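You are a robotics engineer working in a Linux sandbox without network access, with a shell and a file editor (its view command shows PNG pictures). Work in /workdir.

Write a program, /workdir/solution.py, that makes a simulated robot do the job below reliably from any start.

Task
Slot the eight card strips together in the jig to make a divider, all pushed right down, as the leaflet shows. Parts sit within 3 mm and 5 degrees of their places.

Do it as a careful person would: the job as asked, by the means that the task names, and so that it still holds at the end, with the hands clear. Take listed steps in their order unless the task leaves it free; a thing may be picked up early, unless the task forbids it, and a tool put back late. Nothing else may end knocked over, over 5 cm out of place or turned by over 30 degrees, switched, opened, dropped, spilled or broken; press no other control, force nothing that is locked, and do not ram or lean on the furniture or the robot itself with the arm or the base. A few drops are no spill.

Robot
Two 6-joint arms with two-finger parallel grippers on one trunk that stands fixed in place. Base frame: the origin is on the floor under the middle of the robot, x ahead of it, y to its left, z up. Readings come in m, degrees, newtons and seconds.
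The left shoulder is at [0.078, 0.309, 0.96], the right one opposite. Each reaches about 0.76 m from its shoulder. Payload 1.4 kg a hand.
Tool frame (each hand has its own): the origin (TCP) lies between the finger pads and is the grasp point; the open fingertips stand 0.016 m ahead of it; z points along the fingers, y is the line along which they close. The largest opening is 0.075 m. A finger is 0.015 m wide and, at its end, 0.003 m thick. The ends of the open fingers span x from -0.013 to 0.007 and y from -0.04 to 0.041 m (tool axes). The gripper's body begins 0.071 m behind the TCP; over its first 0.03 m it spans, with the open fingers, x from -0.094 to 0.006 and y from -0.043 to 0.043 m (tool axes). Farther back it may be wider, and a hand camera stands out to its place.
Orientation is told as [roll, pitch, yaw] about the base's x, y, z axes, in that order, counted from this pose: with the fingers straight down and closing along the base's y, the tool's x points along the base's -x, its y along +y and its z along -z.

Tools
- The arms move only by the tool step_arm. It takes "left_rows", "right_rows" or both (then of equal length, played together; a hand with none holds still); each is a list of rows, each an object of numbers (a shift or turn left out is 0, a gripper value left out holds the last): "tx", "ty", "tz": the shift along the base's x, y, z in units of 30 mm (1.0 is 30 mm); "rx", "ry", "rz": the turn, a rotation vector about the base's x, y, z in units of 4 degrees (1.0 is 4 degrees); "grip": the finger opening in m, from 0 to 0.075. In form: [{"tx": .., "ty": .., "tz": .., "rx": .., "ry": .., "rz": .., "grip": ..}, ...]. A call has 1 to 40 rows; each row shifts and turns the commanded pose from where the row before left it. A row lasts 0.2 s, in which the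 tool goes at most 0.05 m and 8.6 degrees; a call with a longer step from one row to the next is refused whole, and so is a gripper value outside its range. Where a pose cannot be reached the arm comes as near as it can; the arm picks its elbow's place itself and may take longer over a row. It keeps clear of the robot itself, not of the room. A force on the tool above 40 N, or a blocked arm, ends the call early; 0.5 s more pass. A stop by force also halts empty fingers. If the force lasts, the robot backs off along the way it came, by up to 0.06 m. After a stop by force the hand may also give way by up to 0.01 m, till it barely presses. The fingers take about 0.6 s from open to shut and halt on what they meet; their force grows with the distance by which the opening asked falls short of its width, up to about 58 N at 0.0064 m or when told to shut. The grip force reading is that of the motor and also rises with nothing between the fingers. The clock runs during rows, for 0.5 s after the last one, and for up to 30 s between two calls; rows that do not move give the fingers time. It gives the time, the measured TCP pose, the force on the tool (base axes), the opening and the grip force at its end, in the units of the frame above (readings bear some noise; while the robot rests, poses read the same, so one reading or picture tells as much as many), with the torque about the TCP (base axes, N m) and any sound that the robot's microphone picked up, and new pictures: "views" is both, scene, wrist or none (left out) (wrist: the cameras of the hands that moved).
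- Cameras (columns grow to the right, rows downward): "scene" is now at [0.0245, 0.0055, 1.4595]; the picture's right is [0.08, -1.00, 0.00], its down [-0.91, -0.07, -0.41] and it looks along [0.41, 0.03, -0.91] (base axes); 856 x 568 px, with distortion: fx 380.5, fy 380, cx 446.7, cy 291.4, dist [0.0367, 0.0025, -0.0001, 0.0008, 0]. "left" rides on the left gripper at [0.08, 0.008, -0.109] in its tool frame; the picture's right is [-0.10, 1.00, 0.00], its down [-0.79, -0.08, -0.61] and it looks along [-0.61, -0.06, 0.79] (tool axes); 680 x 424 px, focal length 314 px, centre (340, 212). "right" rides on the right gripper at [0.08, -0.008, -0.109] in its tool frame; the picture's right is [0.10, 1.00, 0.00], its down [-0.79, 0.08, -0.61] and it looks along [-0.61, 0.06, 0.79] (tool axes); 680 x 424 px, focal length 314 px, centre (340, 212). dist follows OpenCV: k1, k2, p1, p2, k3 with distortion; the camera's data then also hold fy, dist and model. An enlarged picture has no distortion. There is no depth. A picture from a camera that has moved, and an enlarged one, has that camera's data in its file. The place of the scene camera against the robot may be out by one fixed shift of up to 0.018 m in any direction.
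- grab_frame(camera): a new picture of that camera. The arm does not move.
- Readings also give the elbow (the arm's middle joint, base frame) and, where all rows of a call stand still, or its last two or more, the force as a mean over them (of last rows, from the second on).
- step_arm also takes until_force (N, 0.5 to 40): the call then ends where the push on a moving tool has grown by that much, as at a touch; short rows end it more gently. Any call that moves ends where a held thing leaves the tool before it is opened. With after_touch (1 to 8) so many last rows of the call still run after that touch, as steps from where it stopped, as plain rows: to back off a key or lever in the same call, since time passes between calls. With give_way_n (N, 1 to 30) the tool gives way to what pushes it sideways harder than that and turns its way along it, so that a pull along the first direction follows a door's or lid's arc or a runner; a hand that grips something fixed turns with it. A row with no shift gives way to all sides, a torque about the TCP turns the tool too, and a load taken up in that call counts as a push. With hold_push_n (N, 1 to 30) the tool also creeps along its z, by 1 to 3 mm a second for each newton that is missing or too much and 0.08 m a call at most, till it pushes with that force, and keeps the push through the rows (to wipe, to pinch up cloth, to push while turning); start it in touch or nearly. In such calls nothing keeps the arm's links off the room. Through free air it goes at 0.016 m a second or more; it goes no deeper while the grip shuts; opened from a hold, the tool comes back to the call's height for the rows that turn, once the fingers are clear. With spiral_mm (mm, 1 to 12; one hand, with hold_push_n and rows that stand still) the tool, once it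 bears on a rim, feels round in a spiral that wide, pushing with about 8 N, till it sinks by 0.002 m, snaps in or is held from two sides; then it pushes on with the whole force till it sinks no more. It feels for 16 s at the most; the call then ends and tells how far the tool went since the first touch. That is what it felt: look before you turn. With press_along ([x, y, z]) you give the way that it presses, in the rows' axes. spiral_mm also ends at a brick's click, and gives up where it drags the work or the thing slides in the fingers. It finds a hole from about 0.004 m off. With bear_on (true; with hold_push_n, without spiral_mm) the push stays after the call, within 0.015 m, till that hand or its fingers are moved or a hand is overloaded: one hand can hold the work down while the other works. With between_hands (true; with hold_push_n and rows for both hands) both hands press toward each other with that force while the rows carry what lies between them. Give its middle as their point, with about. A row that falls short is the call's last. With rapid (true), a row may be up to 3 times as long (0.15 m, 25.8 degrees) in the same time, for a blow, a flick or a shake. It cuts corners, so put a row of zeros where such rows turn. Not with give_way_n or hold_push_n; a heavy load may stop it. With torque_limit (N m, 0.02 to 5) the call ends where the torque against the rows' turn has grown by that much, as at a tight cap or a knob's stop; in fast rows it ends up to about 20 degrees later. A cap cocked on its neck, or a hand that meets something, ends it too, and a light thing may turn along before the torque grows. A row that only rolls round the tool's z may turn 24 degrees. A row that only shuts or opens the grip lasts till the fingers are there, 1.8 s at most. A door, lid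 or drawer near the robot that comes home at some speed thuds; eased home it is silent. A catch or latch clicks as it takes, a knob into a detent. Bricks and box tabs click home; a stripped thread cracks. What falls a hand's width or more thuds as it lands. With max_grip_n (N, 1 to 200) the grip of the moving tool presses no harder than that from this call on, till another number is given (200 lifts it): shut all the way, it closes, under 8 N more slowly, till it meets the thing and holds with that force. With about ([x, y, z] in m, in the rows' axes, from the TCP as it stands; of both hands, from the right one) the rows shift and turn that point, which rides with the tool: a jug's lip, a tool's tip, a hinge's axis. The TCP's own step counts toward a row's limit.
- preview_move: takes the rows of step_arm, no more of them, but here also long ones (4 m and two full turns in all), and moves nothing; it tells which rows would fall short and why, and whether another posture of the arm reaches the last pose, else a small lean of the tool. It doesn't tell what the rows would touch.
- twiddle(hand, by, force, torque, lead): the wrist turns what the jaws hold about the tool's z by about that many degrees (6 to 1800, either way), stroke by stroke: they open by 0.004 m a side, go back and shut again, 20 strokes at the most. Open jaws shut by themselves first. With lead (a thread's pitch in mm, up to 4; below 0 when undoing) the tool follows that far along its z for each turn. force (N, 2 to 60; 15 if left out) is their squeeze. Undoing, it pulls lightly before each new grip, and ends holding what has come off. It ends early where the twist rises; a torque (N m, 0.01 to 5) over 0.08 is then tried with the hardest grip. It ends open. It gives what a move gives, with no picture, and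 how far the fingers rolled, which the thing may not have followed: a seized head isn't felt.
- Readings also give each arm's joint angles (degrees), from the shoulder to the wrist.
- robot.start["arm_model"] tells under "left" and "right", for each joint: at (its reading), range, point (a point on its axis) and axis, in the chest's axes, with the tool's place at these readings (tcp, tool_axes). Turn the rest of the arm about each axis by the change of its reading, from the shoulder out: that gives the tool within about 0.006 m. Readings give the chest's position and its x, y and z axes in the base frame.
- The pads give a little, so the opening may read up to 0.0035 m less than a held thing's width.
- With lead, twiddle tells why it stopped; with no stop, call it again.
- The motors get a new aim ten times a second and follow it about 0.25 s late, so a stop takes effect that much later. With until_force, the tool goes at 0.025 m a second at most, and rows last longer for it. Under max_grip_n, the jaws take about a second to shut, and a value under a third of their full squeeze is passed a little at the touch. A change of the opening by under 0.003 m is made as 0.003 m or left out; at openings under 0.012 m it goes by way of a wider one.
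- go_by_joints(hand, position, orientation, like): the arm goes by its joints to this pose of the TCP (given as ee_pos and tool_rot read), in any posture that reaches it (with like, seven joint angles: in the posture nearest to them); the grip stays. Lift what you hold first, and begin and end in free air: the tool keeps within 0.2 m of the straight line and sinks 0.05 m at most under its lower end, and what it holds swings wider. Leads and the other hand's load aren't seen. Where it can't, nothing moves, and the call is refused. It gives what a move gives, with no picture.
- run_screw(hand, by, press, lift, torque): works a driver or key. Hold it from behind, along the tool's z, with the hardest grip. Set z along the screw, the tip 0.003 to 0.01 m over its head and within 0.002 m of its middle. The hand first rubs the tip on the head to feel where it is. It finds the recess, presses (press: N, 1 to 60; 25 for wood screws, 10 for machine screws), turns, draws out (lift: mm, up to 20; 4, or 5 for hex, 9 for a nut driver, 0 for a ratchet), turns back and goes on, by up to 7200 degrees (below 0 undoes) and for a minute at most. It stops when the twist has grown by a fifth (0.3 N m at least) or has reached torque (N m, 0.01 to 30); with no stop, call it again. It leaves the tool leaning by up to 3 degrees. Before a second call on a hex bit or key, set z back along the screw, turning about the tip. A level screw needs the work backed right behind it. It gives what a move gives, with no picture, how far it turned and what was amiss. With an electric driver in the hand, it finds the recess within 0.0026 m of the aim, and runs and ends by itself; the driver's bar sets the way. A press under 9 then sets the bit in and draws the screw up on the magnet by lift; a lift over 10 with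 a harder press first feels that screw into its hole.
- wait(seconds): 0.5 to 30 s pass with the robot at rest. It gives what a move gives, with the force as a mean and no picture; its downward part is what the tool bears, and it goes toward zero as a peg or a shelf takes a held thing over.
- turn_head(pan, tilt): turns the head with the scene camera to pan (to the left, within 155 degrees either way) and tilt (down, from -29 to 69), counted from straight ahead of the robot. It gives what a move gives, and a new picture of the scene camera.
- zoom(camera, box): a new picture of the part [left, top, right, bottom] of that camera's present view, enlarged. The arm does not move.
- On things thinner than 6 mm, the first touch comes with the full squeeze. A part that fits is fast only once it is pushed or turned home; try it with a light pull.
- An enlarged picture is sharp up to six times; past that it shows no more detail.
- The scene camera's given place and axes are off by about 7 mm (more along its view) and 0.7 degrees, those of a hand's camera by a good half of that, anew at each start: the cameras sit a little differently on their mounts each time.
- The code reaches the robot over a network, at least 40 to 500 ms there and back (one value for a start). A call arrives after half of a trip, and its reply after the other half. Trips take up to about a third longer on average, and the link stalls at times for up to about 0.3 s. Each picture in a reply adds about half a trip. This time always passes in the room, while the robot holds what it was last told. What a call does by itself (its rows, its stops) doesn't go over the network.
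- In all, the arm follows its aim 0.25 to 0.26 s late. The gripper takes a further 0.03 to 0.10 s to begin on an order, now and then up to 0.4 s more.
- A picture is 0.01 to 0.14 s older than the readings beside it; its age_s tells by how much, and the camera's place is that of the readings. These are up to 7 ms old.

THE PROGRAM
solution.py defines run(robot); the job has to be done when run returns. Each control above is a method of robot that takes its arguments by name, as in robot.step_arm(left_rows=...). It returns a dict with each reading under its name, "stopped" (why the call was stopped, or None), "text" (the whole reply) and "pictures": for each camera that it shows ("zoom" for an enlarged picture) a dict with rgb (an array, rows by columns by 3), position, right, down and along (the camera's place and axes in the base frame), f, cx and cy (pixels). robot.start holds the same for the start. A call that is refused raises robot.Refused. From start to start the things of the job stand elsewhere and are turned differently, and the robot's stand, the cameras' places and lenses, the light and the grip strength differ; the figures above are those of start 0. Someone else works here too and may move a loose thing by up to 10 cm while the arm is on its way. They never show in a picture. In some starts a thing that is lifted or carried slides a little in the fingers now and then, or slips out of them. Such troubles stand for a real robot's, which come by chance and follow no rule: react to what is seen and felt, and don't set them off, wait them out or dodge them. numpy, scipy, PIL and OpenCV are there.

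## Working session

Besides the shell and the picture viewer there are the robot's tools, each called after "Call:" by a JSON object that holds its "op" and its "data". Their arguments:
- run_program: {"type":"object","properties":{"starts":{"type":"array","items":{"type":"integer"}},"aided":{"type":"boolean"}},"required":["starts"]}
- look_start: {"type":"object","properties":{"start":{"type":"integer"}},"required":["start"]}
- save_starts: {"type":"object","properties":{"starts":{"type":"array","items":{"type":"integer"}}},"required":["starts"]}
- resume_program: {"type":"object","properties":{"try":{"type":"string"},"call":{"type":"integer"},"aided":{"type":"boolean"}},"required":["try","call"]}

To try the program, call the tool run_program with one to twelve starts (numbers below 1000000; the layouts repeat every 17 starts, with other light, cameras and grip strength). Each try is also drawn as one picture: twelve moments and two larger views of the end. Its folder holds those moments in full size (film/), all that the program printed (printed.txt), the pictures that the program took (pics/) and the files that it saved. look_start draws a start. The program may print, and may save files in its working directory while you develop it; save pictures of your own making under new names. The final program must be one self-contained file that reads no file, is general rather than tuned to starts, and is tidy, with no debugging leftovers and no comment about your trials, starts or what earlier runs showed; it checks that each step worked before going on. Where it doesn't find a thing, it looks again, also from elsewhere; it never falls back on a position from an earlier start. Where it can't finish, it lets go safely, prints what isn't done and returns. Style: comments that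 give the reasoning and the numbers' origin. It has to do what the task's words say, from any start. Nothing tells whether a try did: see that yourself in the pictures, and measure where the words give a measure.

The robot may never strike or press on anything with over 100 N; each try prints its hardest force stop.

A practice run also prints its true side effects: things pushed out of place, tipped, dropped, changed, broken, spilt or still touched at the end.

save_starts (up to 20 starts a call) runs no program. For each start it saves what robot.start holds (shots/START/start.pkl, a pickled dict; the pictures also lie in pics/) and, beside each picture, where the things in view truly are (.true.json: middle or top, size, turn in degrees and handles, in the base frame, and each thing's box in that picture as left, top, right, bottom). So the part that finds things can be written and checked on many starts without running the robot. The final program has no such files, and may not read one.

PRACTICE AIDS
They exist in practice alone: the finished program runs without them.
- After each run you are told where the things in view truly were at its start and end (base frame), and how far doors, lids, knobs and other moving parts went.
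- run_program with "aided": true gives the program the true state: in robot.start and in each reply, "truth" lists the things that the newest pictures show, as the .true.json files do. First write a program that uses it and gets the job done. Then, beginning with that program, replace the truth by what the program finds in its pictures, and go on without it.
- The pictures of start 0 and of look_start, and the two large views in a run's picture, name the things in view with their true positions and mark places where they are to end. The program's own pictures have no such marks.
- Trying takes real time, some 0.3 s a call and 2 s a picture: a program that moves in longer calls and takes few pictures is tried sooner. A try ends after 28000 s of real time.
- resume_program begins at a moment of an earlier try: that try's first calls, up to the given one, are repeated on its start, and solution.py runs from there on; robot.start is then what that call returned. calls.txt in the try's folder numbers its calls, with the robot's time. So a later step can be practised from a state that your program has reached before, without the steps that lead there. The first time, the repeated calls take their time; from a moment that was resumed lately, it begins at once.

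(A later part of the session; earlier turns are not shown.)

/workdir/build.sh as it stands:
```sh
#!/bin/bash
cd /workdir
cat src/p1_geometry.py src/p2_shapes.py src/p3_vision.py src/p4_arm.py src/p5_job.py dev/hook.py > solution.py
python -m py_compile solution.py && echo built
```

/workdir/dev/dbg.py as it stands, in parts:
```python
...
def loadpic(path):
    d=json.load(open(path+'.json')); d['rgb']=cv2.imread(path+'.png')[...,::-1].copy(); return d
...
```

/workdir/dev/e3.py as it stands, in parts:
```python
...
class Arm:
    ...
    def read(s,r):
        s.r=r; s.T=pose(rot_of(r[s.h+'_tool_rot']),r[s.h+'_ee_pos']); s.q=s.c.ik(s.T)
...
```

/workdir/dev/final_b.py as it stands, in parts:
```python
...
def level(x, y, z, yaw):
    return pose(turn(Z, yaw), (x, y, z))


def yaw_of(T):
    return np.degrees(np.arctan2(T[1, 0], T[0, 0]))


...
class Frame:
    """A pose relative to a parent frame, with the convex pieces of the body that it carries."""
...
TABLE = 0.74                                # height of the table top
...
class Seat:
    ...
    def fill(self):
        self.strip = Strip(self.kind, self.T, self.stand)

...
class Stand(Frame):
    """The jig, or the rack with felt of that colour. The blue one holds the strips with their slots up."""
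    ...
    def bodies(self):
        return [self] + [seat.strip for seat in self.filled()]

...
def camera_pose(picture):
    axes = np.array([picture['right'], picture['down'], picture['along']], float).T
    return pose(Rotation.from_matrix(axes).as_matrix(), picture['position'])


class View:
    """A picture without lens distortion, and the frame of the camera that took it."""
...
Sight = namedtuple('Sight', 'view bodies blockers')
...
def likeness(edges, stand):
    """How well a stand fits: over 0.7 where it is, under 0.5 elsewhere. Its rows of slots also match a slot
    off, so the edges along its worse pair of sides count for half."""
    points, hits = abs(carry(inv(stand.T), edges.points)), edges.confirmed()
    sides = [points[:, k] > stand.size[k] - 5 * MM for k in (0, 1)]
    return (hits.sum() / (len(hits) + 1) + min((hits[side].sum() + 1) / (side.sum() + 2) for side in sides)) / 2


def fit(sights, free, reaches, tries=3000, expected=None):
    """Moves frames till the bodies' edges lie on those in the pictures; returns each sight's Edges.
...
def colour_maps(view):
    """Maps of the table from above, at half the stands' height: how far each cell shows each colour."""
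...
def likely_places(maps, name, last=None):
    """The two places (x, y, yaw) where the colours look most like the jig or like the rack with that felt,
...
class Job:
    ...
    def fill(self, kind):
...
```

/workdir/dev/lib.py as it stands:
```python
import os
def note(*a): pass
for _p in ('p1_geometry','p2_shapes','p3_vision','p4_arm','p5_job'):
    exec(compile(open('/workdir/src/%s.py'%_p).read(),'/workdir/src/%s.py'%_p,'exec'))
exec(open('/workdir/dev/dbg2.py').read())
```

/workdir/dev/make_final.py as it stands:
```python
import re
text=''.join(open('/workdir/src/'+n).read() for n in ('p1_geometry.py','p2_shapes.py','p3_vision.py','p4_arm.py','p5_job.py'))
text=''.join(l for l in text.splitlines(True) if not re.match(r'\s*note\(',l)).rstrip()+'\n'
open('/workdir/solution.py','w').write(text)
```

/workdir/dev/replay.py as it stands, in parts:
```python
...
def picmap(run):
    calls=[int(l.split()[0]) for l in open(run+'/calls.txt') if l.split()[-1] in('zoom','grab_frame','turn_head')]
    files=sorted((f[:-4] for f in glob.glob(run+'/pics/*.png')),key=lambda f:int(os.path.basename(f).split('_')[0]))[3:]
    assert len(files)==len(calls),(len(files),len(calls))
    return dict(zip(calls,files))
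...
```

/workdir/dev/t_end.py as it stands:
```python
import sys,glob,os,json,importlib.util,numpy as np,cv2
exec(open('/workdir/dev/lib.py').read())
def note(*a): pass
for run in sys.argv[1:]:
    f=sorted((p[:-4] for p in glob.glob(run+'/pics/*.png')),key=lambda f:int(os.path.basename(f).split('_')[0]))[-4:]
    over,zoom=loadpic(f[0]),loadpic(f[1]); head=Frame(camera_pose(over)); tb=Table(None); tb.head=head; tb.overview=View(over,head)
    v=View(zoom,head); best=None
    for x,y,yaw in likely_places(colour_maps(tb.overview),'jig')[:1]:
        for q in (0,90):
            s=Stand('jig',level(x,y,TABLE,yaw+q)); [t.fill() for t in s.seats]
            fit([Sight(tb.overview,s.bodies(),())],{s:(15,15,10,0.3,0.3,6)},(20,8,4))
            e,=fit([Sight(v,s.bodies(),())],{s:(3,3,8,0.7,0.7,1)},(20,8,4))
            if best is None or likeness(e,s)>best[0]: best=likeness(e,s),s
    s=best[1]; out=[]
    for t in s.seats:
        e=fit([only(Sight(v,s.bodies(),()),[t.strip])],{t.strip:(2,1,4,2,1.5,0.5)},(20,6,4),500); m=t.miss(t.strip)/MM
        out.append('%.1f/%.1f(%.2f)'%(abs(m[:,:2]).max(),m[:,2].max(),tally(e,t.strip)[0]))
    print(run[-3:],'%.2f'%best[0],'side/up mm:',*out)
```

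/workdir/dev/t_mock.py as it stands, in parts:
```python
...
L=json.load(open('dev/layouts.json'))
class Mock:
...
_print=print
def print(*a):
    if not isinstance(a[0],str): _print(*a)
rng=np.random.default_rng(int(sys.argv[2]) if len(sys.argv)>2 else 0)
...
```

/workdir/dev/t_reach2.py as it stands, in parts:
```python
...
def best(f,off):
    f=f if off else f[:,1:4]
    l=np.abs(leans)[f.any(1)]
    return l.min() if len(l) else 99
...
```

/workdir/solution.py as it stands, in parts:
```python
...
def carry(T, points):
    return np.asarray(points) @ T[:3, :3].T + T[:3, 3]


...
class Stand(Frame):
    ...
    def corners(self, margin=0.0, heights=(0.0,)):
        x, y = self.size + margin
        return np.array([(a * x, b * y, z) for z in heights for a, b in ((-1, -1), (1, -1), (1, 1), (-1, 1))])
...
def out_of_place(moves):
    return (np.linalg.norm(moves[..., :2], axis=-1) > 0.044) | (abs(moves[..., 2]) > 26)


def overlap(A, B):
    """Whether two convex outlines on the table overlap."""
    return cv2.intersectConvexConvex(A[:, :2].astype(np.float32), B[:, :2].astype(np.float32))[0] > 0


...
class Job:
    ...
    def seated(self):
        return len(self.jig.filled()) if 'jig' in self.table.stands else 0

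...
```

Call:
{"op": "run_program", "data": {"starts": [114,115,116,117,118,129,135,146,123,126,127,128]}}

```text
start 114: the program ran to its end; ended at 636 s after 352 calls; force stops 0; side effects: none; picture: runs/026_start114/film.png
truly, at the start (base frame, m): divider jig middle [0.521, -0.052, 0.763], turned 150.0 degrees; divider strip middle [0.546, 0.276, 0.777], turned 0.0 degrees; divider strip middle [0.546, 0.232, 0.777], turned 0.0 degrees; divider strip middle [0.546, 0.188, 0.777], turned 0.0 degrees; divider strip middle [0.546, 0.144, 0.777], turned 0.0 degrees; divider strip middle [0.547, -0.307, 0.777], turned -2.0 degrees; divider strip middle [0.545, -0.351, 0.777], turned -2.0 degrees; divider strip middle [0.543, -0.395, 0.777], turned -2.0 degrees; divider strip middle [0.541, -0.439, 0.777], turned -2.0 degrees; grey strip rack middle [0.544, -0.373, 0.754], turned -92.0 degrees; blue strip rack middle [0.546, 0.21, 0.754], turned -90.0 degrees
truly, at the end (base frame, m): divider jig middle [0.521, -0.052, 0.763], turned 150.0 degrees; divider strip middle [0.48, -0.124, 0.786], turned -29.0 degrees; divider strip middle [0.507, -0.076, 0.786], turned -29.0 degrees; divider strip middle [0.534, -0.028, 0.786], turned -29.0 degrees; divider strip middle [0.561, 0.02, 0.786], turned -29.0 degrees; divider strip middle [0.545, -0.065, 0.786], turned 61.0 degrees; divider strip middle [0.593, -0.092, 0.786], turned 61.0 degrees; divider strip middle [0.497, -0.039, 0.786], turned 61.0 degrees; divider strip middle [0.449, -0.011, 0.786], turned 61.0 degrees; grey strip rack middle [0.544, -0.373, 0.754], turned -92.0 degrees; blue strip rack middle [0.546, 0.21, 0.754], turned -90.0 degrees
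The divider is together: all eight strips are seen in their seats.

start 115: the program ran to its end; ended at 670 s after 347 calls; force stops 0; side effects: none; picture: runs/026_start115/film.png
truly, at the start (base frame, m): 
truly, at the end (base frame, m): divider jig middle [0.364, 0.033, 0.763], turned -54.0 degrees; divider strip middle [0.297, -0.016, 0.786], turned -54.0 degrees; divider strip middle [0.386, 0.049, 0.786], turned -54.0 degrees; divider strip middle [0.431, 0.081, 0.786], turned -54.0 degrees; divider strip middle [0.342, 0.016, 0.786], turned -54.0 degrees; divider strip middle [0.316, 0.1, 0.786], turned 36.0 degrees; divider strip middle [0.348, 0.055, 0.786], turned 36.0 degrees; divider strip middle [0.38, 0.01, 0.786], turned 36.0 degrees; divider strip middle [0.412, -0.035, 0.786], turned 36.0 degrees; blue strip rack middle [0.388, 0.308, 0.754], turned -87.0 degrees; grey strip rack middle [0.406, -0.292, 0.754], turned -77.0 degrees
The divider is together: all eight strips are seen in their seats.

start 116: the program ran to its end; ended at 790 s after 463 calls; force stops 0; side effects: none; picture: runs/026_start116/film.png
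truly, at the start (base frame, m): 
truly, at the end (base frame, m): divider jig middle [0.519, -0.088, 0.763], turned -176.0 degrees; divider strip middle [0.525, -0.17, 0.786], turned 4.0 degrees; divider strip middle [0.521, -0.116, 0.786], turned 4.0 degrees; divider strip middle [0.517, -0.061, 0.786], turned 4.0 degrees; divider strip middle [0.513, -0.006, 0.786], turned 4.0 degrees; divider strip middle [0.601, -0.083, 0.786], turned 94.0 degrees; divider strip middle [0.547, -0.086, 0.786], turned 94.0 degrees; divider strip middle [0.492, -0.09, 0.786], turned 94.0 degrees; divider strip middle [0.437, -0.093, 0.786], turned 94.0 degrees; grey strip rack middle [0.579, -0.37, 0.754], turned -91.0 degrees; blue strip rack middle [0.515, 0.212, 0.754], turned -91.0 degrees
The divider is together: all eight strips are seen in their seats.

start 117: the program ran to its end; ended at 722 s after 401 calls; force stops 0; side effects: none; picture: runs/026_start117/film.png
truly, at the start (base frame, m): divider jig middle [0.421, -0.06, 0.763], turned 31.0 degrees; divider strip middle [0.446, 0.276, 0.777], turned 0.0 degrees; divider strip middle [0.446, 0.232, 0.777], turned 0.0 degrees; divider strip middle [0.446, 0.188, 0.777], turned 0.0 degrees; divider strip middle [0.446, 0.144, 0.777], turned 0.0 degrees; divider strip middle [0.395, -0.291, 0.777], turned -7.0 degrees; divider strip middle [0.39, -0.335, 0.777], turned -7.0 degrees; divider strip middle [0.385, -0.378, 0.777], turned -7.0 degrees; divider strip middle [0.379, -0.422, 0.777], turned -7.0 degrees; grey strip rack middle [0.387, -0.356, 0.754], turned -97.0 degrees; blue strip rack middle [0.446, 0.21, 0.754], turned -90.0 degrees
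truly, at the end (base frame, m): divider jig middle [0.39, -0.051, 0.763], turned 9.0 degrees; divider strip middle [0.402, -0.133, 0.786], turned 9.0 degrees; divider strip middle [0.394, -0.078, 0.786], turned 9.0 degrees; divider strip middle [0.386, -0.024, 0.786], turned 9.0 degrees; divider strip middle [0.377, 0.031, 0.786], turned 9.0 degrees; divider strip middle [0.471, -0.038, 0.786], turned 99.0 degrees; divider strip middle [0.417, -0.047, 0.786], turned 99.0 degrees; divider strip middle [0.363, -0.055, 0.786], turned 99.0 degrees; divider strip middle [0.308, -0.064, 0.786], turned 99.0 degrees; grey strip rack middle [0.387, -0.356, 0.754], turned -97.0 degrees; blue strip rack middle [0.446, 0.21, 0.754], turned -90.0 degrees
The divider is together: all eight strips are seen in their seats.

start 118: the program ran to its end; ended at 813 s after 444 calls; force stops 0; side effects: none; picture: runs/026_start118/film.png
truly, at the start (base frame, m): divider jig middle [0.555, -0.089, 0.763], turned -21.0 degrees; divider strip middle [0.526, 0.275, 0.777], turned 4.0 degrees; divider strip middle [0.529, 0.231, 0.777], turned 4.0 degrees; divider strip middle [0.532, 0.187, 0.777], turned 4.0 degrees; divider strip middle [0.536, 0.143, 0.777], turned 4.0 degrees; divider strip middle [0.587, -0.298, 0.777], turned -11.0 degrees; divider strip middle [0.578, -0.341, 0.777], turned -11.0 degrees; divider strip middle [0.569, -0.385, 0.777], turned -11.0 degrees; divider strip middle [0.561, -0.428, 0.777], turned -11.0 degrees; blue strip rack middle [0.531, 0.209, 0.754], turned -86.0 degrees; grey strip rack middle [0.574, -0.363, 0.754], turned -101.0 degrees
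truly, at the end (base frame, m): divider jig middle [0.529, -0.074, 0.763], turned -44.0 degrees; divider strip middle [0.586, -0.015, 0.786], turned -44.0 degrees; divider strip middle [0.548, -0.054, 0.786], turned -44.0 degrees; divider strip middle [0.51, -0.094, 0.786], turned -44.0 degrees; divider strip middle [0.472, -0.133, 0.786], turned -44.0 degrees; divider strip middle [0.589, -0.132, 0.786], turned 46.0 degrees; divider strip middle [0.548, -0.093, 0.786], turned 46.0 degrees; divider strip middle [0.469, -0.016, 0.786], turned 46.0 degrees; divider strip middle [0.509, -0.055, 0.786], turned 46.0 degrees; grey strip rack middle [0.574, -0.363, 0.754], turned -101.0 degrees; blue strip rack middle [0.531, 0.208, 0.754], turned -86.0 degrees
The divider is together: all eight strips are seen in their seats.

start 129: the program ran to its end; ended at 813 s after 417 calls; force stops 0; side effects: none; picture: runs/026_start129/film.png
truly, at the start (base frame, m): divider jig middle [0.496, 0.108, 0.763], turned 171.0 degrees; divider strip middle [0.494, 0.425, 0.777], turned 9.0 degrees; divider strip middle [0.501, 0.382, 0.777], turned 9.0 degrees; divider strip middle [0.508, 0.338, 0.777], turned 9.0 degrees; divider strip middle [0.515, 0.295, 0.777], turned 9.0 degrees; divider strip middle [0.465, -0.141, 0.777], turned -14.0 degrees; divider strip middle [0.454, -0.183, 0.777], turned -14.0 degrees; divider strip middle [0.443, -0.226, 0.777], turned -14.0 degrees; divider strip middle [0.432, -0.269, 0.777], turned -14.0 degrees; grey strip rack middle [0.448, -0.205, 0.754], turned -104.0 degrees; blue strip rack middle [0.504, 0.36, 0.754], turned -81.0 degrees; large taped parcel middle [0.3, -0.83, 0.829], turned -2.0 degrees
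truly, at the end (base frame, m): divider jig middle [0.465, 0.091, 0.763], turned 150.0 degrees; divider strip middle [0.424, 0.02, 0.786], turned -30.0 degrees; divider strip middle [0.479, 0.115, 0.786], turned -30.0 degrees; divider strip middle [0.507, 0.163, 0.786], turned -30.0 degrees; divider strip middle [0.452, 0.068, 0.786], turned -30.0 degrees; divider strip middle [0.537, 0.05, 0.786], turned 60.0 degrees; divider strip middle [0.489, 0.077, 0.786], turned 60.0 degrees; divider strip middle [0.442, 0.105, 0.786], turned 60.0 degrees; divider strip middle [0.394, 0.133, 0.786], turned 60.0 degrees; blue strip rack middle [0.504, 0.36, 0.754], turned -81.0 degrees; grey strip rack middle [0.449, -0.203, 0.754], turned -104.0 degrees; large taped parcel middle [0.3, -0.83, 0.829], turned -2.0 degrees
The divider is together: all eight strips are seen in their seats.

start 135: the program ran to its end; ended at 998 s after 524 calls; force stops 0; side effects: none; picture: runs/026_start135/film.png
truly, at the start (base frame, m): divider jig middle [0.555, -0.089, 0.763], turned -21.0 degrees; divider strip middle [0.526, 0.275, 0.777], turned 4.0 degrees; divider strip middle [0.529, 0.231, 0.777], turned 4.0 degrees; divider strip middle [0.532, 0.187, 0.777], turned 4.0 degrees; divider strip middle [0.536, 0.143, 0.777], turned 4.0 degrees; divider strip middle [0.587, -0.298, 0.777], turned -11.0 degrees; divider strip middle [0.578, -0.341, 0.777], turned -11.0 degrees; divider strip middle [0.569, -0.385, 0.777], turned -11.0 degrees; divider strip middle [0.561, -0.428, 0.777], turned -11.0 degrees; blue strip rack middle [0.531, 0.209, 0.754], turned -86.0 degrees; grey strip rack middle [0.574, -0.363, 0.754], turned -101.0 degrees
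truly, at the end (base frame, m): divider jig middle [0.519, -0.092, 0.763], turned -43.0 degrees; divider strip middle [0.577, -0.032, 0.786], turned -43.0 degrees; divider strip middle [0.539, -0.072, 0.786], turned -43.0 degrees; divider strip middle [0.501, -0.112, 0.786], turned -43.0 degrees; divider strip middle [0.463, -0.152, 0.786], turned -43.0 degrees; divider strip middle [0.581, -0.149, 0.786], turned 47.0 degrees; divider strip middle [0.54, -0.111, 0.786], turned 47.0 degrees; divider strip middle [0.46, -0.036, 0.786], turned 47.0 degrees; divider strip middle [0.5, -0.073, 0.786], turned 47.0 degrees; grey strip rack middle [0.574, -0.363, 0.754], turned -101.0 degrees; blue strip rack middle [0.531, 0.208, 0.754], turned -86.0 degrees
The divider is together: all eight strips are seen in their seats.

start 146: the program ran to its end; ended at 741 s after 436 calls; force stops 0; side effects: none; picture: runs/026_start146/film.png
truly, at the start (base frame, m): divider jig middle [0.496, 0.108, 0.763], turned 171.0 degrees; divider strip middle [0.494, 0.425, 0.777], turned 9.0 degrees; divider strip middle [0.501, 0.382, 0.777], turned 9.0 degrees; divider strip middle [0.508, 0.338, 0.777], turned 9.0 degrees; divider strip middle [0.515, 0.295, 0.777], turned 9.0 degrees; divider strip middle [0.465, -0.141, 0.777], turned -14.0 degrees; divider strip middle [0.454, -0.183, 0.777], turned -14.0 degrees; divider strip middle [0.443, -0.226, 0.777], turned -14.0 degrees; divider strip middle [0.432, -0.269, 0.777], turned -14.0 degrees; grey strip rack middle [0.448, -0.205, 0.754], turned -104.0 degrees; blue strip rack middle [0.504, 0.36, 0.754], turned -81.0 degrees; large taped parcel middle [0.3, -0.83, 0.829], turned -2.0 degrees
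truly, at the end (base frame, m): divider jig middle [0.468, 0.091, 0.763], turned 150.0 degrees; divider strip middle [0.427, 0.02, 0.786], turned -30.0 degrees; divider strip middle [0.51, 0.162, 0.786], turned -30.0 degrees; divider strip middle [0.482, 0.115, 0.786], turned -30.0 degrees; divider strip middle [0.454, 0.067, 0.786], turned -30.0 degrees; divider strip middle [0.54, 0.05, 0.786], turned 60.0 degrees; divider strip middle [0.492, 0.077, 0.786], turned 60.0 degrees; divider strip middle [0.444, 0.104, 0.786], turned 60.0 degrees; divider strip middle [0.397, 0.132, 0.786], turned 60.0 degrees; blue strip rack middle [0.504, 0.36, 0.754], turned -81.0 degrees; grey strip rack middle [0.449, -0.203, 0.754], turned -104.0 degrees; large taped parcel middle [0.3, -0.83, 0.829], turned -2.0 degrees
The divider is together: all eight strips are seen in their seats.

start 123: the program ran to its end; ended at 800 s after 434 calls; force stops 0; side effects: none; picture: runs/026_start123/film.png
truly, at the start (base frame, m): divider jig middle [0.498, 0.002, 0.763], turned 75.0 degrees; divider strip middle [0.453, 0.356, 0.777], turned 31.0 degrees; divider strip middle [0.476, 0.318, 0.777], turned 31.0 degrees; divider strip middle [0.499, 0.28, 0.777], turned 31.0 degrees; divider strip middle [0.521, 0.243, 0.777], turned 31.0 degrees; divider strip middle [0.463, -0.198, 0.777], turned -1.0 degrees; divider strip middle [0.463, -0.242, 0.777], turned -1.0 degrees; divider strip middle [0.462, -0.286, 0.777], turned -1.0 degrees; divider strip middle [0.462, -0.33, 0.777], turned -1.0 degrees; grey strip rack middle [0.462, -0.264, 0.754], turned -91.0 degrees; blue strip rack middle [0.487, 0.299, 0.754], turned -59.0 degrees; large taped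 parcel middle [0.25, -0.88, 0.829], turned -2.0 degrees
truly, at the end (base frame, m): divider jig middle [0.471, 0.013, 0.763], turned 78.0 degrees; divider strip middle [0.552, -0.005, 0.786], turned -102.0 degrees; divider strip middle [0.498, 0.007, 0.786], turned -102.0 degrees; divider strip middle [0.444, 0.018, 0.786], turned -102.0 degrees; divider strip middle [0.39, 0.03, 0.786], turned -102.0 degrees; divider strip middle [0.455, -0.068, 0.786], turned -12.0 degrees; divider strip middle [0.465, -0.014, 0.786], turned -12.0 degrees; divider strip middle [0.477, 0.039, 0.786], turned -12.0 degrees; divider strip middle [0.488, 0.093, 0.786], turned -12.0 degrees; blue strip rack middle [0.488, 0.299, 0.754], turned -59.0 degrees; grey strip rack middle [0.462, -0.263, 0.754], turned -91.0 degrees
The divider is together: all eight strips are seen in their seats.

start 126: the program ran to its end; ended at 1239 s after 540 calls; force stops 0; side effects: none; picture: runs/026_start126/film.png
truly, at the start (base frame, m): divider jig middle [0.509, 0.102, 0.763], turned 78.0 degrees; divider strip middle [0.52, 0.421, 0.777], turned 2.0 degrees; divider strip middle [0.522, 0.377, 0.777], turned 2.0 degrees; divider strip middle [0.524, 0.333, 0.777], turned 2.0 degrees; divider strip middle [0.526, 0.289, 0.777], turned 2.0 degrees; divider strip middle [0.552, -0.112, 0.777], turned 14.0 degrees; divider strip middle [0.562, -0.154, 0.777], turned 14.0 degrees; divider strip middle [0.573, -0.197, 0.777], turned 14.0 degrees; divider strip middle [0.583, -0.24, 0.777], turned 14.0 degrees; blue strip rack middle [0.523, 0.355, 0.754], turned -88.0 degrees; large taped parcel middle [0.35, -0.83, 0.829], turned -2.0 degrees; grey strip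 rack middle [0.567, -0.176, 0.754], turned -76.0 degrees
truly, at the end (base frame, m): divider jig middle [0.575, 0.092, 0.763], turned 80.0 degrees; divider strip middle [0.495, 0.107, 0.786], turned -100.0 degrees; divider strip middle [0.603, 0.087, 0.786], turned -100.0 degrees; divider strip middle [0.657, 0.077, 0.786], turned -100.0 degrees; divider strip middle [0.548, 0.097, 0.786], turned -100.0 degrees; divider strip middle [0.561, 0.011, 0.786], turned -11.0 degrees; divider strip middle [0.571, 0.065, 0.786], turned -11.0 degrees; divider strip middle [0.59, 0.173, 0.786], turned -10.0 degrees; divider strip middle [0.58, 0.119, 0.786], turned -11.0 degrees; blue strip rack middle [0.523, 0.355, 0.754], turned -88.0 degrees; large taped parcel middle [0.35, -0.83, 0.829], turned -2.0 degrees
With 0 strips in: the jig stand is not where it was.
The divider is together: all eight strips are seen in their seats.

start 127: the program ran to its end; ended at 649 s after 382 calls; force stops 0; side effects: none; picture: runs/026_start127/film.png
truly, at the start (base frame, m): divider jig middle [0.475, 0.025, 0.763], turned 38.0 degrees; divider strip middle [0.567, 0.376, 0.777], turned -4.0 degrees; divider strip middle [0.564, 0.332, 0.777], turned -4.0 degrees; divider strip middle [0.56, 0.288, 0.777], turned -4.0 degrees; divider strip middle [0.557, 0.244, 0.777], turned -4.0 degrees; divider strip middle [0.495, -0.225, 0.777], turned 21.0 degrees; divider strip middle [0.511, -0.266, 0.777], turned 21.0 degrees; divider strip middle [0.527, -0.307, 0.777], turned 21.0 degrees; divider strip middle [0.543, -0.348, 0.777], turned 21.0 degrees; blue strip rack middle [0.562, 0.31, 0.754], turned -94.0 degrees; grey strip rack middle [0.519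, -0.287, 0.754], turned -69.0 degrees
truly, at the end (base frame, m): divider jig middle [0.459, -0.002, 0.763], turned 34.0 degrees; divider strip middle [0.412, 0.066, 0.786], turned 34.0 degrees; divider strip middle [0.443, 0.021, 0.786], turned 34.0 degrees; divider strip middle [0.506, -0.07, 0.786], turned 34.0 degrees; divider strip middle [0.475, -0.024, 0.786], turned 34.0 degrees; divider strip middle [0.527, 0.045, 0.786], turned 125.0 degrees; divider strip middle [0.482, 0.014, 0.786], turned 125.0 degrees; divider strip middle [0.436, -0.017, 0.786], turned 125.0 degrees; divider strip middle [0.39, -0.048, 0.786], turned 125.0 degrees; grey strip rack middle [0.519, -0.287, 0.754], turned -69.0 degrees; blue strip rack middle [0.562, 0.309, 0.754], turned -94.0 degrees
The divider is together: all eight strips are seen in their seats.

start 128: the program ran to its end; ended at 727 s after 420 calls; force stops 0; side effects: none; picture: runs/026_start128/film.png
truly, at the start (base frame, m): divider jig middle [0.499, 0.008, 0.763], turned -96.0 degrees; divider strip middle [0.386, 0.358, 0.777], turned 8.0 degrees; divider strip middle [0.392, 0.314, 0.777], turned 8.0 degrees; divider strip middle [0.398, 0.271, 0.777], turned 8.0 degrees; divider strip middle [0.404, 0.227, 0.777], turned 8.0 degrees; divider strip middle [0.476, -0.174, 0.777], turned -4.0 degrees; divider strip middle [0.474, -0.218, 0.777], turned -4.0 degrees; divider strip middle [0.471, -0.262, 0.777], turned -4.0 degrees; divider strip middle [0.468, -0.306, 0.777], turned -4.0 degrees; blue strip rack middle [0.395, 0.292, 0.754], turned -82.0 degrees; grey strip rack middle [0.472, -0.24, 0.754], turned -94.0 degrees
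truly, at the end (base frame, m): divider jig middle [0.474, 0.005, 0.763], turned -76.0 degrees; divider strip middle [0.553, 0.026, 0.786], turned -76.0 degrees; divider strip middle [0.5, 0.012, 0.786], turned -76.0 degrees; divider strip middle [0.447, -0.001, 0.786], turned -75.0 degrees; divider strip middle [0.394, -0.015, 0.786], turned -75.0 degrees; divider strip middle [0.494, -0.074, 0.786], turned 14.0 degrees; divider strip middle [0.481, -0.021, 0.786], turned 14.0 degrees; divider strip middle [0.467, 0.032, 0.786], turned 14.0 degrees; divider strip middle [0.453, 0.085, 0.786], turned 14.0 degrees; blue strip rack middle [0.395, 0.292, 0.754], turned -82.0 degrees; grey strip rack middle [0.472, -0.24, 0.754], turned -93.0 degrees
The divider is together: all eight strips are seen in their seats.
```

```bash
cd /workdir && md5sum solution.py && cat runs/026_start126/printed.txt && awk '{printf "%s:%s:%s ", $1,$2,substr($4,1,4)}' runs/026_start126/calls.txt | cut -c1-1500; echo; ls runs/026_start126/pics/*scene.png | xargs -n1 basename | tr '\n' ' '
```

```text
47782429f8ecdc7bd1930a95fade3ea5  solution.py
With 0 strips in: the jig stand is not where it was.
The divider is together: all eight strips are seen in their seats.
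1:3.2:step 2:4.8:turn 3:6.1:zoom 4:7.7:zoom 5:9.4:zoom 6:18.2:step 7:19.8:wait 8:20.3:grab 9:21.1:zoom 10:28.4:step 11:29.9:wait 12:30.4:grab 13:31.3:zoom 14:38.8:step 15:45.2:step 16:46.8:wait 17:47.3:grab 18:48.1:zoom 19:55.0:step 20:56.6:wait 21:57.1:grab 22:58.0:zoom 23:63.8:step 24:65.4:wait 25:65.9:grab 26:66.8:zoom 27:70.5:step 28:73.4:step 29:75.0:wait 30:76.4:wait 31:77.0:grab 32:77.8:zoom 33:80.1:step 34:82.5:step 35:89.3:step 36:89.9:grab 37:91.6:zoom 38:93.7:zoom 39:95.9:zoom 40:104.9:step 41:106.4:wait 42:108.1:wait 43:108.6:grab 44:109.4:zoom 45:113.0:step 46:115.8:step 47:117.4:wait 48:118.9:wait 49:119.4:grab 50:120.2:zoom 51:122.4:step 52:131.6:step 53:140.7:step 54:142.7:step 55:146.4:step 56:149.2:step 57:150.9:step 58:153.1:step 59:154.6:wait 60:155.2:grab 61:156.1:zoom 62:162.1:step 63:163.6:wait 64:164.1:grab 65:164.9:zoom 66:168.5:step 67:171.4:step 68:173.0:wait 69:174.5:wait 70:175.0:grab 71:175.8:zoom 72:178.3:step 73:181.9:step 74:187.6:step 75:189.1:wait 76:189.6:grab 77:190.4:zoom 78:195.5:step 79:197.1:wait 80:197.6:grab 81:198.4:zoom 82:203.9:step 83:205.5:wait 84:208.3:step 85:209.8:wait 86:211.4:wait 87:214.3:step 88:215.9:wait 89:218.7:step 90:220.3:wait 91:221.8:wait 92:222.4:grab 93:223.2:zoom 94:229.8:step 95:232.6:step 96:234.2:wait 97:234.8:grab 98:235.5:zoom 99:239.6:step 100:241.3:step 101:243.6:step 102:245.1:wait 103:246.6:wait 104:247.1:grab 105:247.9:zoom 106:253.7:step 107:255.2:wait 108:255.8:grab 109:256.5:zoom 110:260.1:step 11

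000_scene.png 002_scene.png 046_scene.png 591_scene.png 
```

View /workdir/runs/026_start126/film.png

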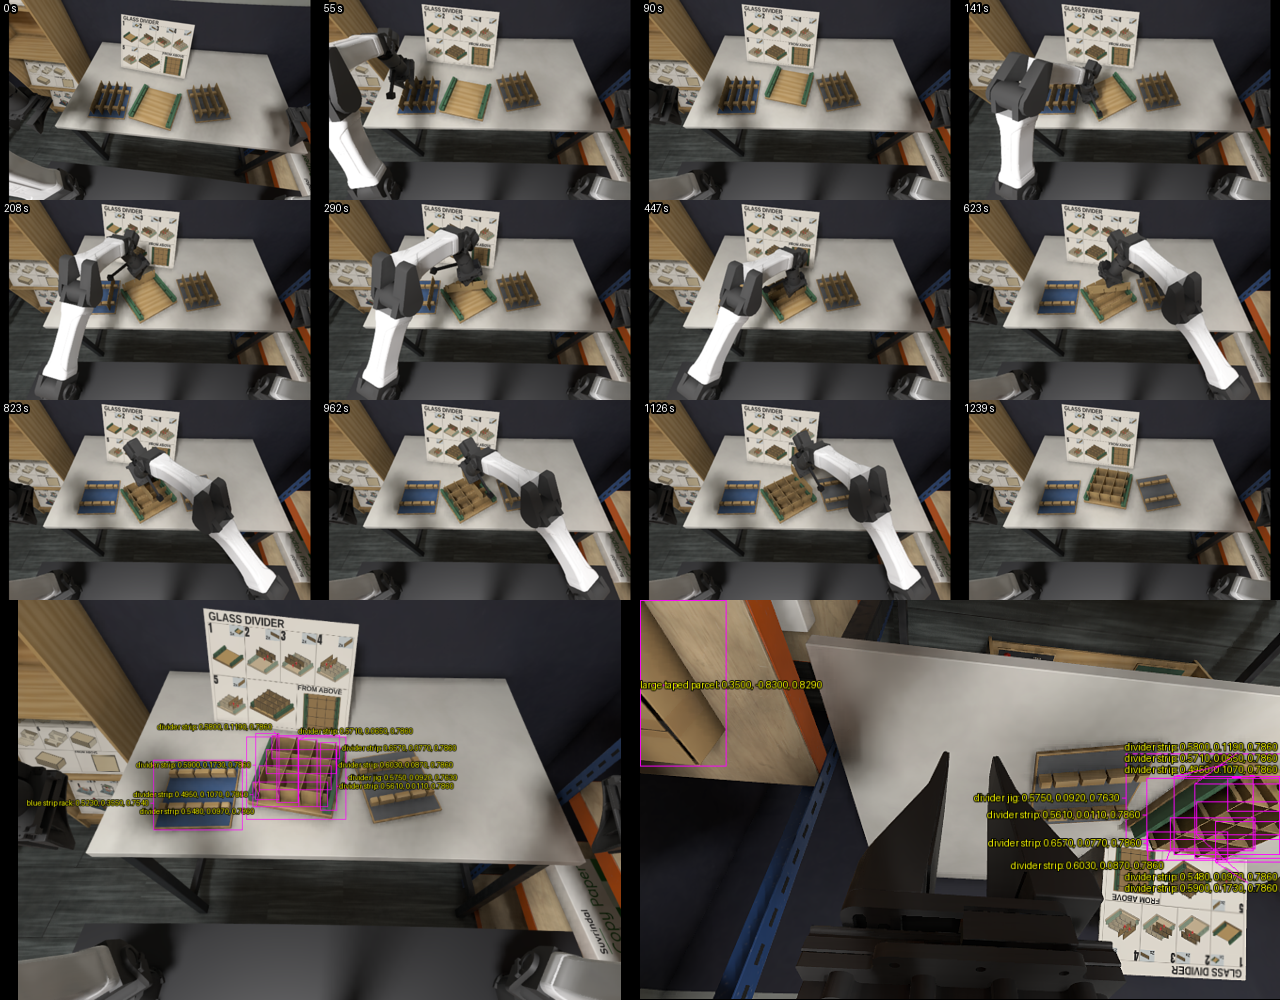

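```bash
cd /workdir && cat > /tmp/m126.py <<'EOF'
exec(open('/workdir/dev/replay.py').read())
def note(*a): pass
run='/workdir/runs/026_start126'; pm=picmap(run)
head=Frame(camera_pose(loadpic(pm[2])))
for c,z in ((2,3),(36,37),(sorted(pm)[-4],sorted(pm)[-3])):
    v=View(loadpic(pm[c]),head); zv=View(loadpic(pm[z]),head); best=None
    x,y,yaw=likely_places(colour_maps(v),'jig')[0]
    for q in (0,90):
        s=Stand('jig',level(x,y,TABLE,yaw+q))
        if c>100: [t.fill() for t in s.seats]
        fit([Sight(v,s.bodies(),())],{s:(15,15,10,0.3,0.3,6)},(20,8,4)); e,=fit([Sight(zv,s.bodies(),())],{s:(3,3,8,0.7,0.7,1)},(20,8,4))
        if best is None or likeness(e,s)>best[0]: best=likeness(e,s),s.T
    print('call',c,'likeness %.2f'%best[0],np.round(best[1][:2,3]*1e3),'yaw %.0f'%(yaw_of(best[1])%180))
for c in (25,31): print('hand camera at call',c,np.round(np.array(loadpic(pm[c])['position'])*1e3))
ims=[loadpic(pm[c])['rgb'][...,::-1] for c in (26,32)]
cv2.imwrite('/workdir/view/m126.jpg',np.hstack([cv2.resize(np.ascontiguousarray(i),(640,425)) for i in ims]))
EOF
OMP_NUM_THREADS=1 python /tmp/m126.py
```

```text
call 2 likeness 0.90 [503. 105.] yaw 77
call 36 likeness 0.87 [586.  89.] yaw 77
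call 537 likeness 0.68 [567.  93.] yaw 79
hand camera at call 25 [435. 227. 955.]
hand camera at call 31 [435. 228. 886.]
```

View /workdir/view/m126.jpg

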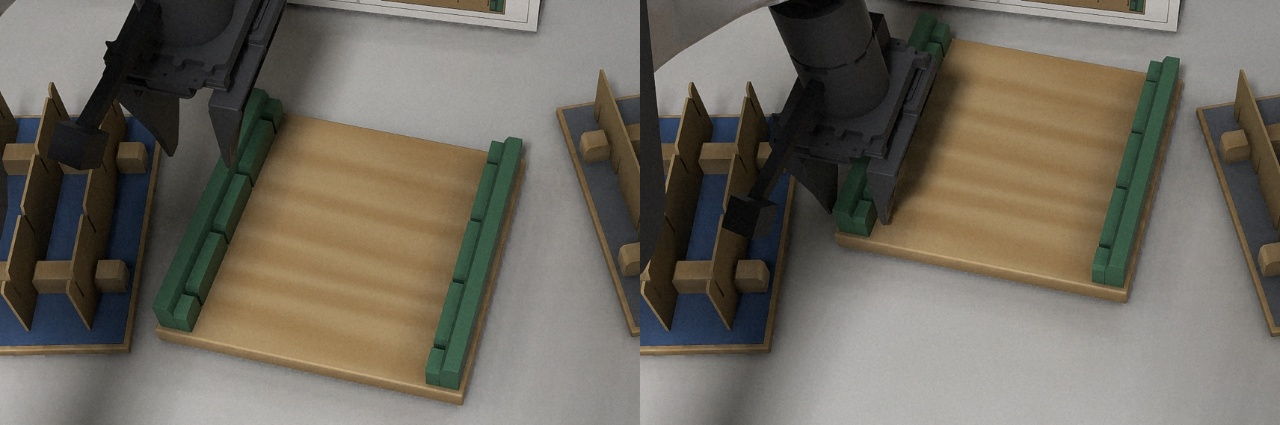

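```bash
cd /workdir && cat dev/t_mock.py | cut -c1-210; python -c "
import json; L=json.load(open('dev/layouts.json')); print(type(L), str(L)[:400])"
```

```text
exec(open('dev/lib.py').read())
L=json.load(open('dev/layouts.json'))
class Mock:
    Refused=ZeroDivisionError
    def __init__(s,k):
        s.start=pickle.load(open(f'shots/{k}/start.pkl','rb')); s.state={x:y for x,y in s.start.items() if x!='pictures'}; s.t=0; s.low=[]; s.job=None; s.minm=99
    def step_arm(s,**k):
        (key,rows),=k.items(); n=key[:-5]; st=s.state; arm=s.job.arms[n=='right']
        T=pose(Rotation.from_euler('xyz',st[n+'_tool_rot'],degrees=True).as_matrix()@DOWN,st[n+'_ee_pos'])
        assert len(rows)<=40
        for r in rows:
            d=np.array([r.get(x,0) for x in('tx','ty','tz','rx','ry','rz')])*np.r_[[.03]*3,[np.radians(4)]*3]
            assert np.linalg.norm(d[:3])<=.05 and np.linalg.norm(d[3:])<=np.radians(8.6)
            T=moved(T,d); s.t+=.2
            q=arm.chain.ik(T); s.minm=min(s.minm,np.minimum(q-arm.chain.lo+[0,0,10,0,0,0],arm.chain.hi-q).min())
            if 'grip' in r: st[n+'_grip_width']=r['grip'] or (0.0011 if s.width<.01 else .022)
        st[n+'_ee_pos']=T[:3,3]; st[n+'_tool_rot']=Rotation.from_matrix(T[:3,:3]@DOWN.T).as_euler('xyz',degrees=True); s.t+=.8
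        return dict(st,stopped=None)
    def wait(s,seconds): s.t+=seconds; return dict(s.state,stopped=None)
tally=lambda *a:(1,1)
def survey(self):
    if self.stands: return
    self.head=Frame(shift(.03,0,1.46))
    self.front=[.28,.22,.18,.225,.225,.25,.245,.32,.285,.235,.3,.225,.305,.175,.305,.23,.315][k]+.01
    for n,(x,y,a,_) in LAY.items():
        st=self.stands[n]=Stand(n,level(x,y,TABLE,a))
        if n!='jig':
            for t in st.seats: t.fill()
PITCH=float(sys.argv[3]) if len(sys.argv)>3 else 0
def look(self,arm,stand,far=False): o=unit((arm.read[:3,3]-arm.chain.point[0])*[1,1,0]); arm.tool.T=moved(arm.read,np.r_[-o*.0015*max(PITCH-4,0),np.cross(Z,o)*np.radians(PITCH)]); arm.record_sighting(); arm.che
rise_of=lambda *a:0
Table.survey=survey; Table.look=look
_g=Job.grasp
def g(self,arm,stand,handle,grip,width): self.table.robot.width=width; _g(self,arm,stand,handle,grip,width)
Job.grasp=g
def note(w,*a):
    if w=='plan': OUT.append('%s%d%s(%.1f)'%(a[0][0],a[5],'+'*a[7],a[1]))
    if w=='reach' and a[3].any(): OUT.append('MOVE[%.1f>%.1f %.0f %.0f %.0f]'%(a[1],a[2],*a[3]*[1e3,1e3,1]))
    if w=='shown' and a[0]: 0
    if w=='draw' and a[0]<12: OUT.append('d%.1f'%a[0])
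    if w=='TROUBLE': OUT.append('TROUBLE(%s)'%a[0])
_print=print
def print(*a):
    if not isinstance(a[0],str): _print(*a)
rng=np.random.default_rng(int(sys.argv[2]) if len(sys.argv)>2 else 0)
for k in range(17):
    LAY={n:list(v) for n,v in L[str(k)].items()}; OUT=[]
    for n in LAY:
        LAY[n][0]+=rng.normal()*float(sys.argv[1]); LAY[n][1]+=rng.normal()*float(sys.argv[1])
    m=Mock(k); m.looks=0; m.job=Job(m); t=time.process_time(); m.job.run()
    print(k,' '.join(OUT),np.round(m.job.drawn*[1e3,1e3,1]),'| t%.0f looks %d minmargin %.1f cpu %.1f'%(m.t,m.looks,m.minm,time.process_time()-t))
<class 'dict'> {'0': {'jig': [0.455, -0.036, 19.0, 0.83], 'blue': [0.571, 0.222, -2.0, 0.84], 'grey': [0.551, -0.33, 9.0, 0.74]}, '1': {'jig': [0.443, -0.035, 86.0, 9.0], 'blue': [0.388, 0.249, 4.0, 9.0], 'grey': [0.474, -0.307, -23.0, 9.0]}, '2': {'jig': [0.393, -0.027, 91.0, 9.0], 'blue': [0.365, 0.214, 5.0, 9.0], 'grey': [0.369, -0.343, -26.0, 9.0]}, '3': {'jig': [0.445, -0.014, 98.0, 0.83], 'blue': [0.515, 0
```

```bash
cd /workdir && ./build.sh >/dev/null && python - <<'EOF'
s=open('dev/t_mock.py').read()
s=s[:s.index("for k in range(17):")]+'''
missing=lambda *a:False
FRONT=[.28,.22,.18,.225,.225,.25,.245,.32,.285,.235,.3,.225,.305,.175,.305,.23,.315]
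bad=n=0
for k in range(17):
    base=L[str(k)]
    for name in ('jig','jig','blue','grey'):
        for _ in range(200):
            LAY={a:list(v) for a,v in base.items()}; a=rng.uniform(0,6.3); r=rng.uniform(0.06,0.1); LAY[name][0]+=r*np.cos(a); LAY[name][1]+=r*np.sin(a)
            C={a:carry(level(v[0],v[1],0,v[2]),Stand(a,np.eye(4)).corners(0.002)) for a,v in LAY.items()}
            if not any(overlap(C[name],C[o]) for o in C if o!=name) and C[name][:,0].min()>FRONT[k] and C[name][:,0].max()<(0.76 if name=='jig' else 0.85): break
        else: continue
        OUT=[]; m=Mock(k); m.looks=0; m.job=Job(m); m.job.run(); n+=1
        if m.job.seated()<8 or out_of_place(m.job.drawn):
            bad+=1; _print(k,name,np.round(LAY[name][:3],3),'seated',m.job.seated(),np.round(m.job.drawn*[1e3,1e3,1]),[o for o in OUT if o.startswith('TR')][0][8:60])
_print(bad,'of',n)
'''
open('dev/t_moved.py','w').write(s)
EOF
export OMP_NUM_THREADS=1; (python dev/t_moved.py 0 1 > /tmp/a.txt 2>&1 &); python dev/t_moved.py 0 2 > /tmp/b.txt 2>&1; sleep 20; cat /tmp/a.txt /tmp/b.txt; python dev/make_final.py; md5sum solution.py
```

```text
0 of 68
0 of 68
47782429f8ecdc7bd1930a95fade3ea5  solution.py
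```

```bash
cd /workdir && ./build.sh >/dev/null && sed 's/r=rng.uniform(0.06,0.1)/r=rng.uniform(0.18,0.2)/; s/(0.76 if name==.jig. else 0.85)/0.95/; s/for k in range(17):/for k in range(0,17,4):/' dev/t_moved.py > /tmp/far.py && sed 's/r=rng.uniform(0.06,0.1)/a=rng.uniform(-0.5,0.5); r=0.1/; s/(0.76 if name==.jig. else 0.85)/0.95/; s/(.jig.,.jig.,.blue.,.grey.)/("jig","blue","grey")/' dev/t_moved.py > /tmp/back.py; export OMP_NUM_THREADS=1; (python /tmp/far.py 0 1 > /tmp/a.txt 2>&1 &); python /tmp/back.py 0 2 > /tmp/b.txt 2>&1; sleep 5; echo "18-20 cm:"; tail -3 /tmp/a.txt; echo "10 cm straight away from the robot:"; cat /tmp/b.txt; python dev/make_final.py; md5sum solution.py
```

```text
18-20 cm:
0 of 20
10 cm straight away from the robot:
0 of 51
47782429f8ecdc7bd1930a95fade3ea5  solution.py
```

```bash
cd /workdir && ./build.sh >/dev/null && sed -i 's/        if m.job.seated()<8 or/        _print(k,name,np.round(LAY[name][:2],2),np.round(m.job.table.stands[name].T[:2,3],2),m.job.seated(),"margin %.1f"%m.minm," ".join(OUT)[:110])\n        if m.job.seated()<8 or/' /tmp/far.py && OMP_NUM_THREADS=1 python /tmp/far.py 0 1 2>&1 | head -9; python dev/make_final.py; md5sum solution.py
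```

```text
0 jig [ 0.64 -0.08] [ 0.63 -0.07] 8 margin 10.3 MOVE[23.3>13.2 -71 26 -46] d4.3 l45(3.2) l40(2.6) l40(2.6) l35(2.1) u40+(4.8) u35(2.3) u25(1.1) u15(0.5) MOVE[
0 jig [ 0.64 -0.04] [ 0.62 -0.04] 8 margin 10.0 MOVE[23.3>12.4 -76 0 -46] d2.9 l40(2.6) l35(2.0) l35(2.0) l35(2.0) u35+(4.8) u35(2.0) u25(1.0) u15(0.6) MOVE[0
0 blue [0.56 0.4 ] [0.56 0.4 ] 8 margin 9.9 MOVE[23.3>4.0 -34 12 -22] d0.1 l20(0.7) l10(0.2) l15(0.4) l15(0.4) u20(0.8) u10(0.3) u10(0.2) u10(0.2)
0 grey [ 0.49 -0.5 ] [ 0.49 -0.5 ] 8 margin 9.9 MOVE[23.3>4.0 -34 12 -22] d0.1 l20(0.7) l10(0.2) l15(0.4) l15(0.4) u20(0.8) u10(0.3) u5(0.2) u15(0.5)
4 jig [ 0.69 -0.03] [ 0.65 -0.03] 8 margin -4.3 MOVE[23.4>23.1 -36 0 22] d3.3 l5(15.2) MOVE[20.6>12.7 -35 26 24] l5(15.2) MOVE[20.6>10.7 -35 26 24] l5(15.2) M
4 jig [0.67 0.09] [0.65 0.08] 8 margin 10.5 MOVE[inf>14.1 -71 -26 46] d2.7 l40+(4.9) l40(2.6) l30(1.5) l20(0.7) u35+(4.2) u45(3.3) u45(3.2) u45(3.2) MOVE[
4 blue [0.53 0.48] [0.53 0.48] 8 margin 10.1 MOVE[20.9>5.4 -36 0 22] d0.1 l30(1.8) l15(0.4) l10(0.2) l10(0.3) u25(1.1) u15(0.4) u10(0.2) u5(0.1)
4 grey [ 0.65 -0.3 ] [ 0.65 -0.3 ] 8 margin 9.5 MOVE[20.9>5.6 -34 12 22] d0.1 l30(1.6) l15(0.5) l5(0.1) l0(0.1) u30(1.5) u30(1.5) u30(1.5) u30(1.5)
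8 jig [0.66 0.04] [0.65 0.05] 8 margin 0.3 MOVE[23.3>15.1 -71 26 -46] d2.2 l35(2.0) l30(1.5) l25(1.0) l25(1.0) u5(15.1) MOVE[17.2>10.5 0 -52 92] u10(15.2
47782429f8ecdc7bd1930a95fade3ea5  solution.py
```

```bash
cd /workdir && cmp solution.py runs/026_start128/solution.py && echo "identical to the tried file"; grep -nE "note\(|open\(|truth|pickle|/workdir|os\.|start [0-9]" solution.py; OMP_NUM_THREADS=1 python dev/t_end.py runs/026_start* | python -c "
import sys,re
for l in sys.stdin:
    v=[tuple(map(float,m)) for m in re.findall(r'(-?[\d.]+)/(-?[\d.]+)\(([\d.]+)\)',l)]
    print(l[:3],len(v),'strips, worst sideways %.1f mm, worst high %.1f mm, least confirmed %.2f'%(max(a[0] for a in v),max(a[1] for a in v),min(a[2] for a in v)))"; cmp solution.py dev/final_b.py
```

```text
identical to the tried file
114 8 strips, worst sideways 0.5 mm, worst high 1.0 mm, least confirmed 0.96
115 8 strips, worst sideways 0.7 mm, worst high 1.2 mm, least confirmed 0.92
116 8 strips, worst sideways 1.3 mm, worst high 0.4 mm, least confirmed 0.94
117 8 strips, worst sideways 0.5 mm, worst high 0.8 mm, least confirmed 0.96
118 8 strips, worst sideways 0.8 mm, worst high 0.6 mm, least confirmed 0.97
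123 8 strips, worst sideways 0.8 mm, worst high 1.5 mm, least confirmed 0.88
126 8 strips, worst sideways 0.6 mm, worst high 1.0 mm, least confirmed 0.80
127 8 strips, worst sideways 1.5 mm, worst high 1.0 mm, least confirmed 0.93
128 8 strips, worst sideways 0.9 mm, worst high 0.8 mm, least confirmed 0.92
129 8 strips, worst sideways 0.8 mm, worst high 1.1 mm, least confirmed 0.95
135 8 strips, worst sideways 1.0 mm, worst high 0.9 mm, least confirmed 0.93
146 8 strips, worst sideways 0.6 mm, worst high 0.3 mm, least confirmed 0.96
```

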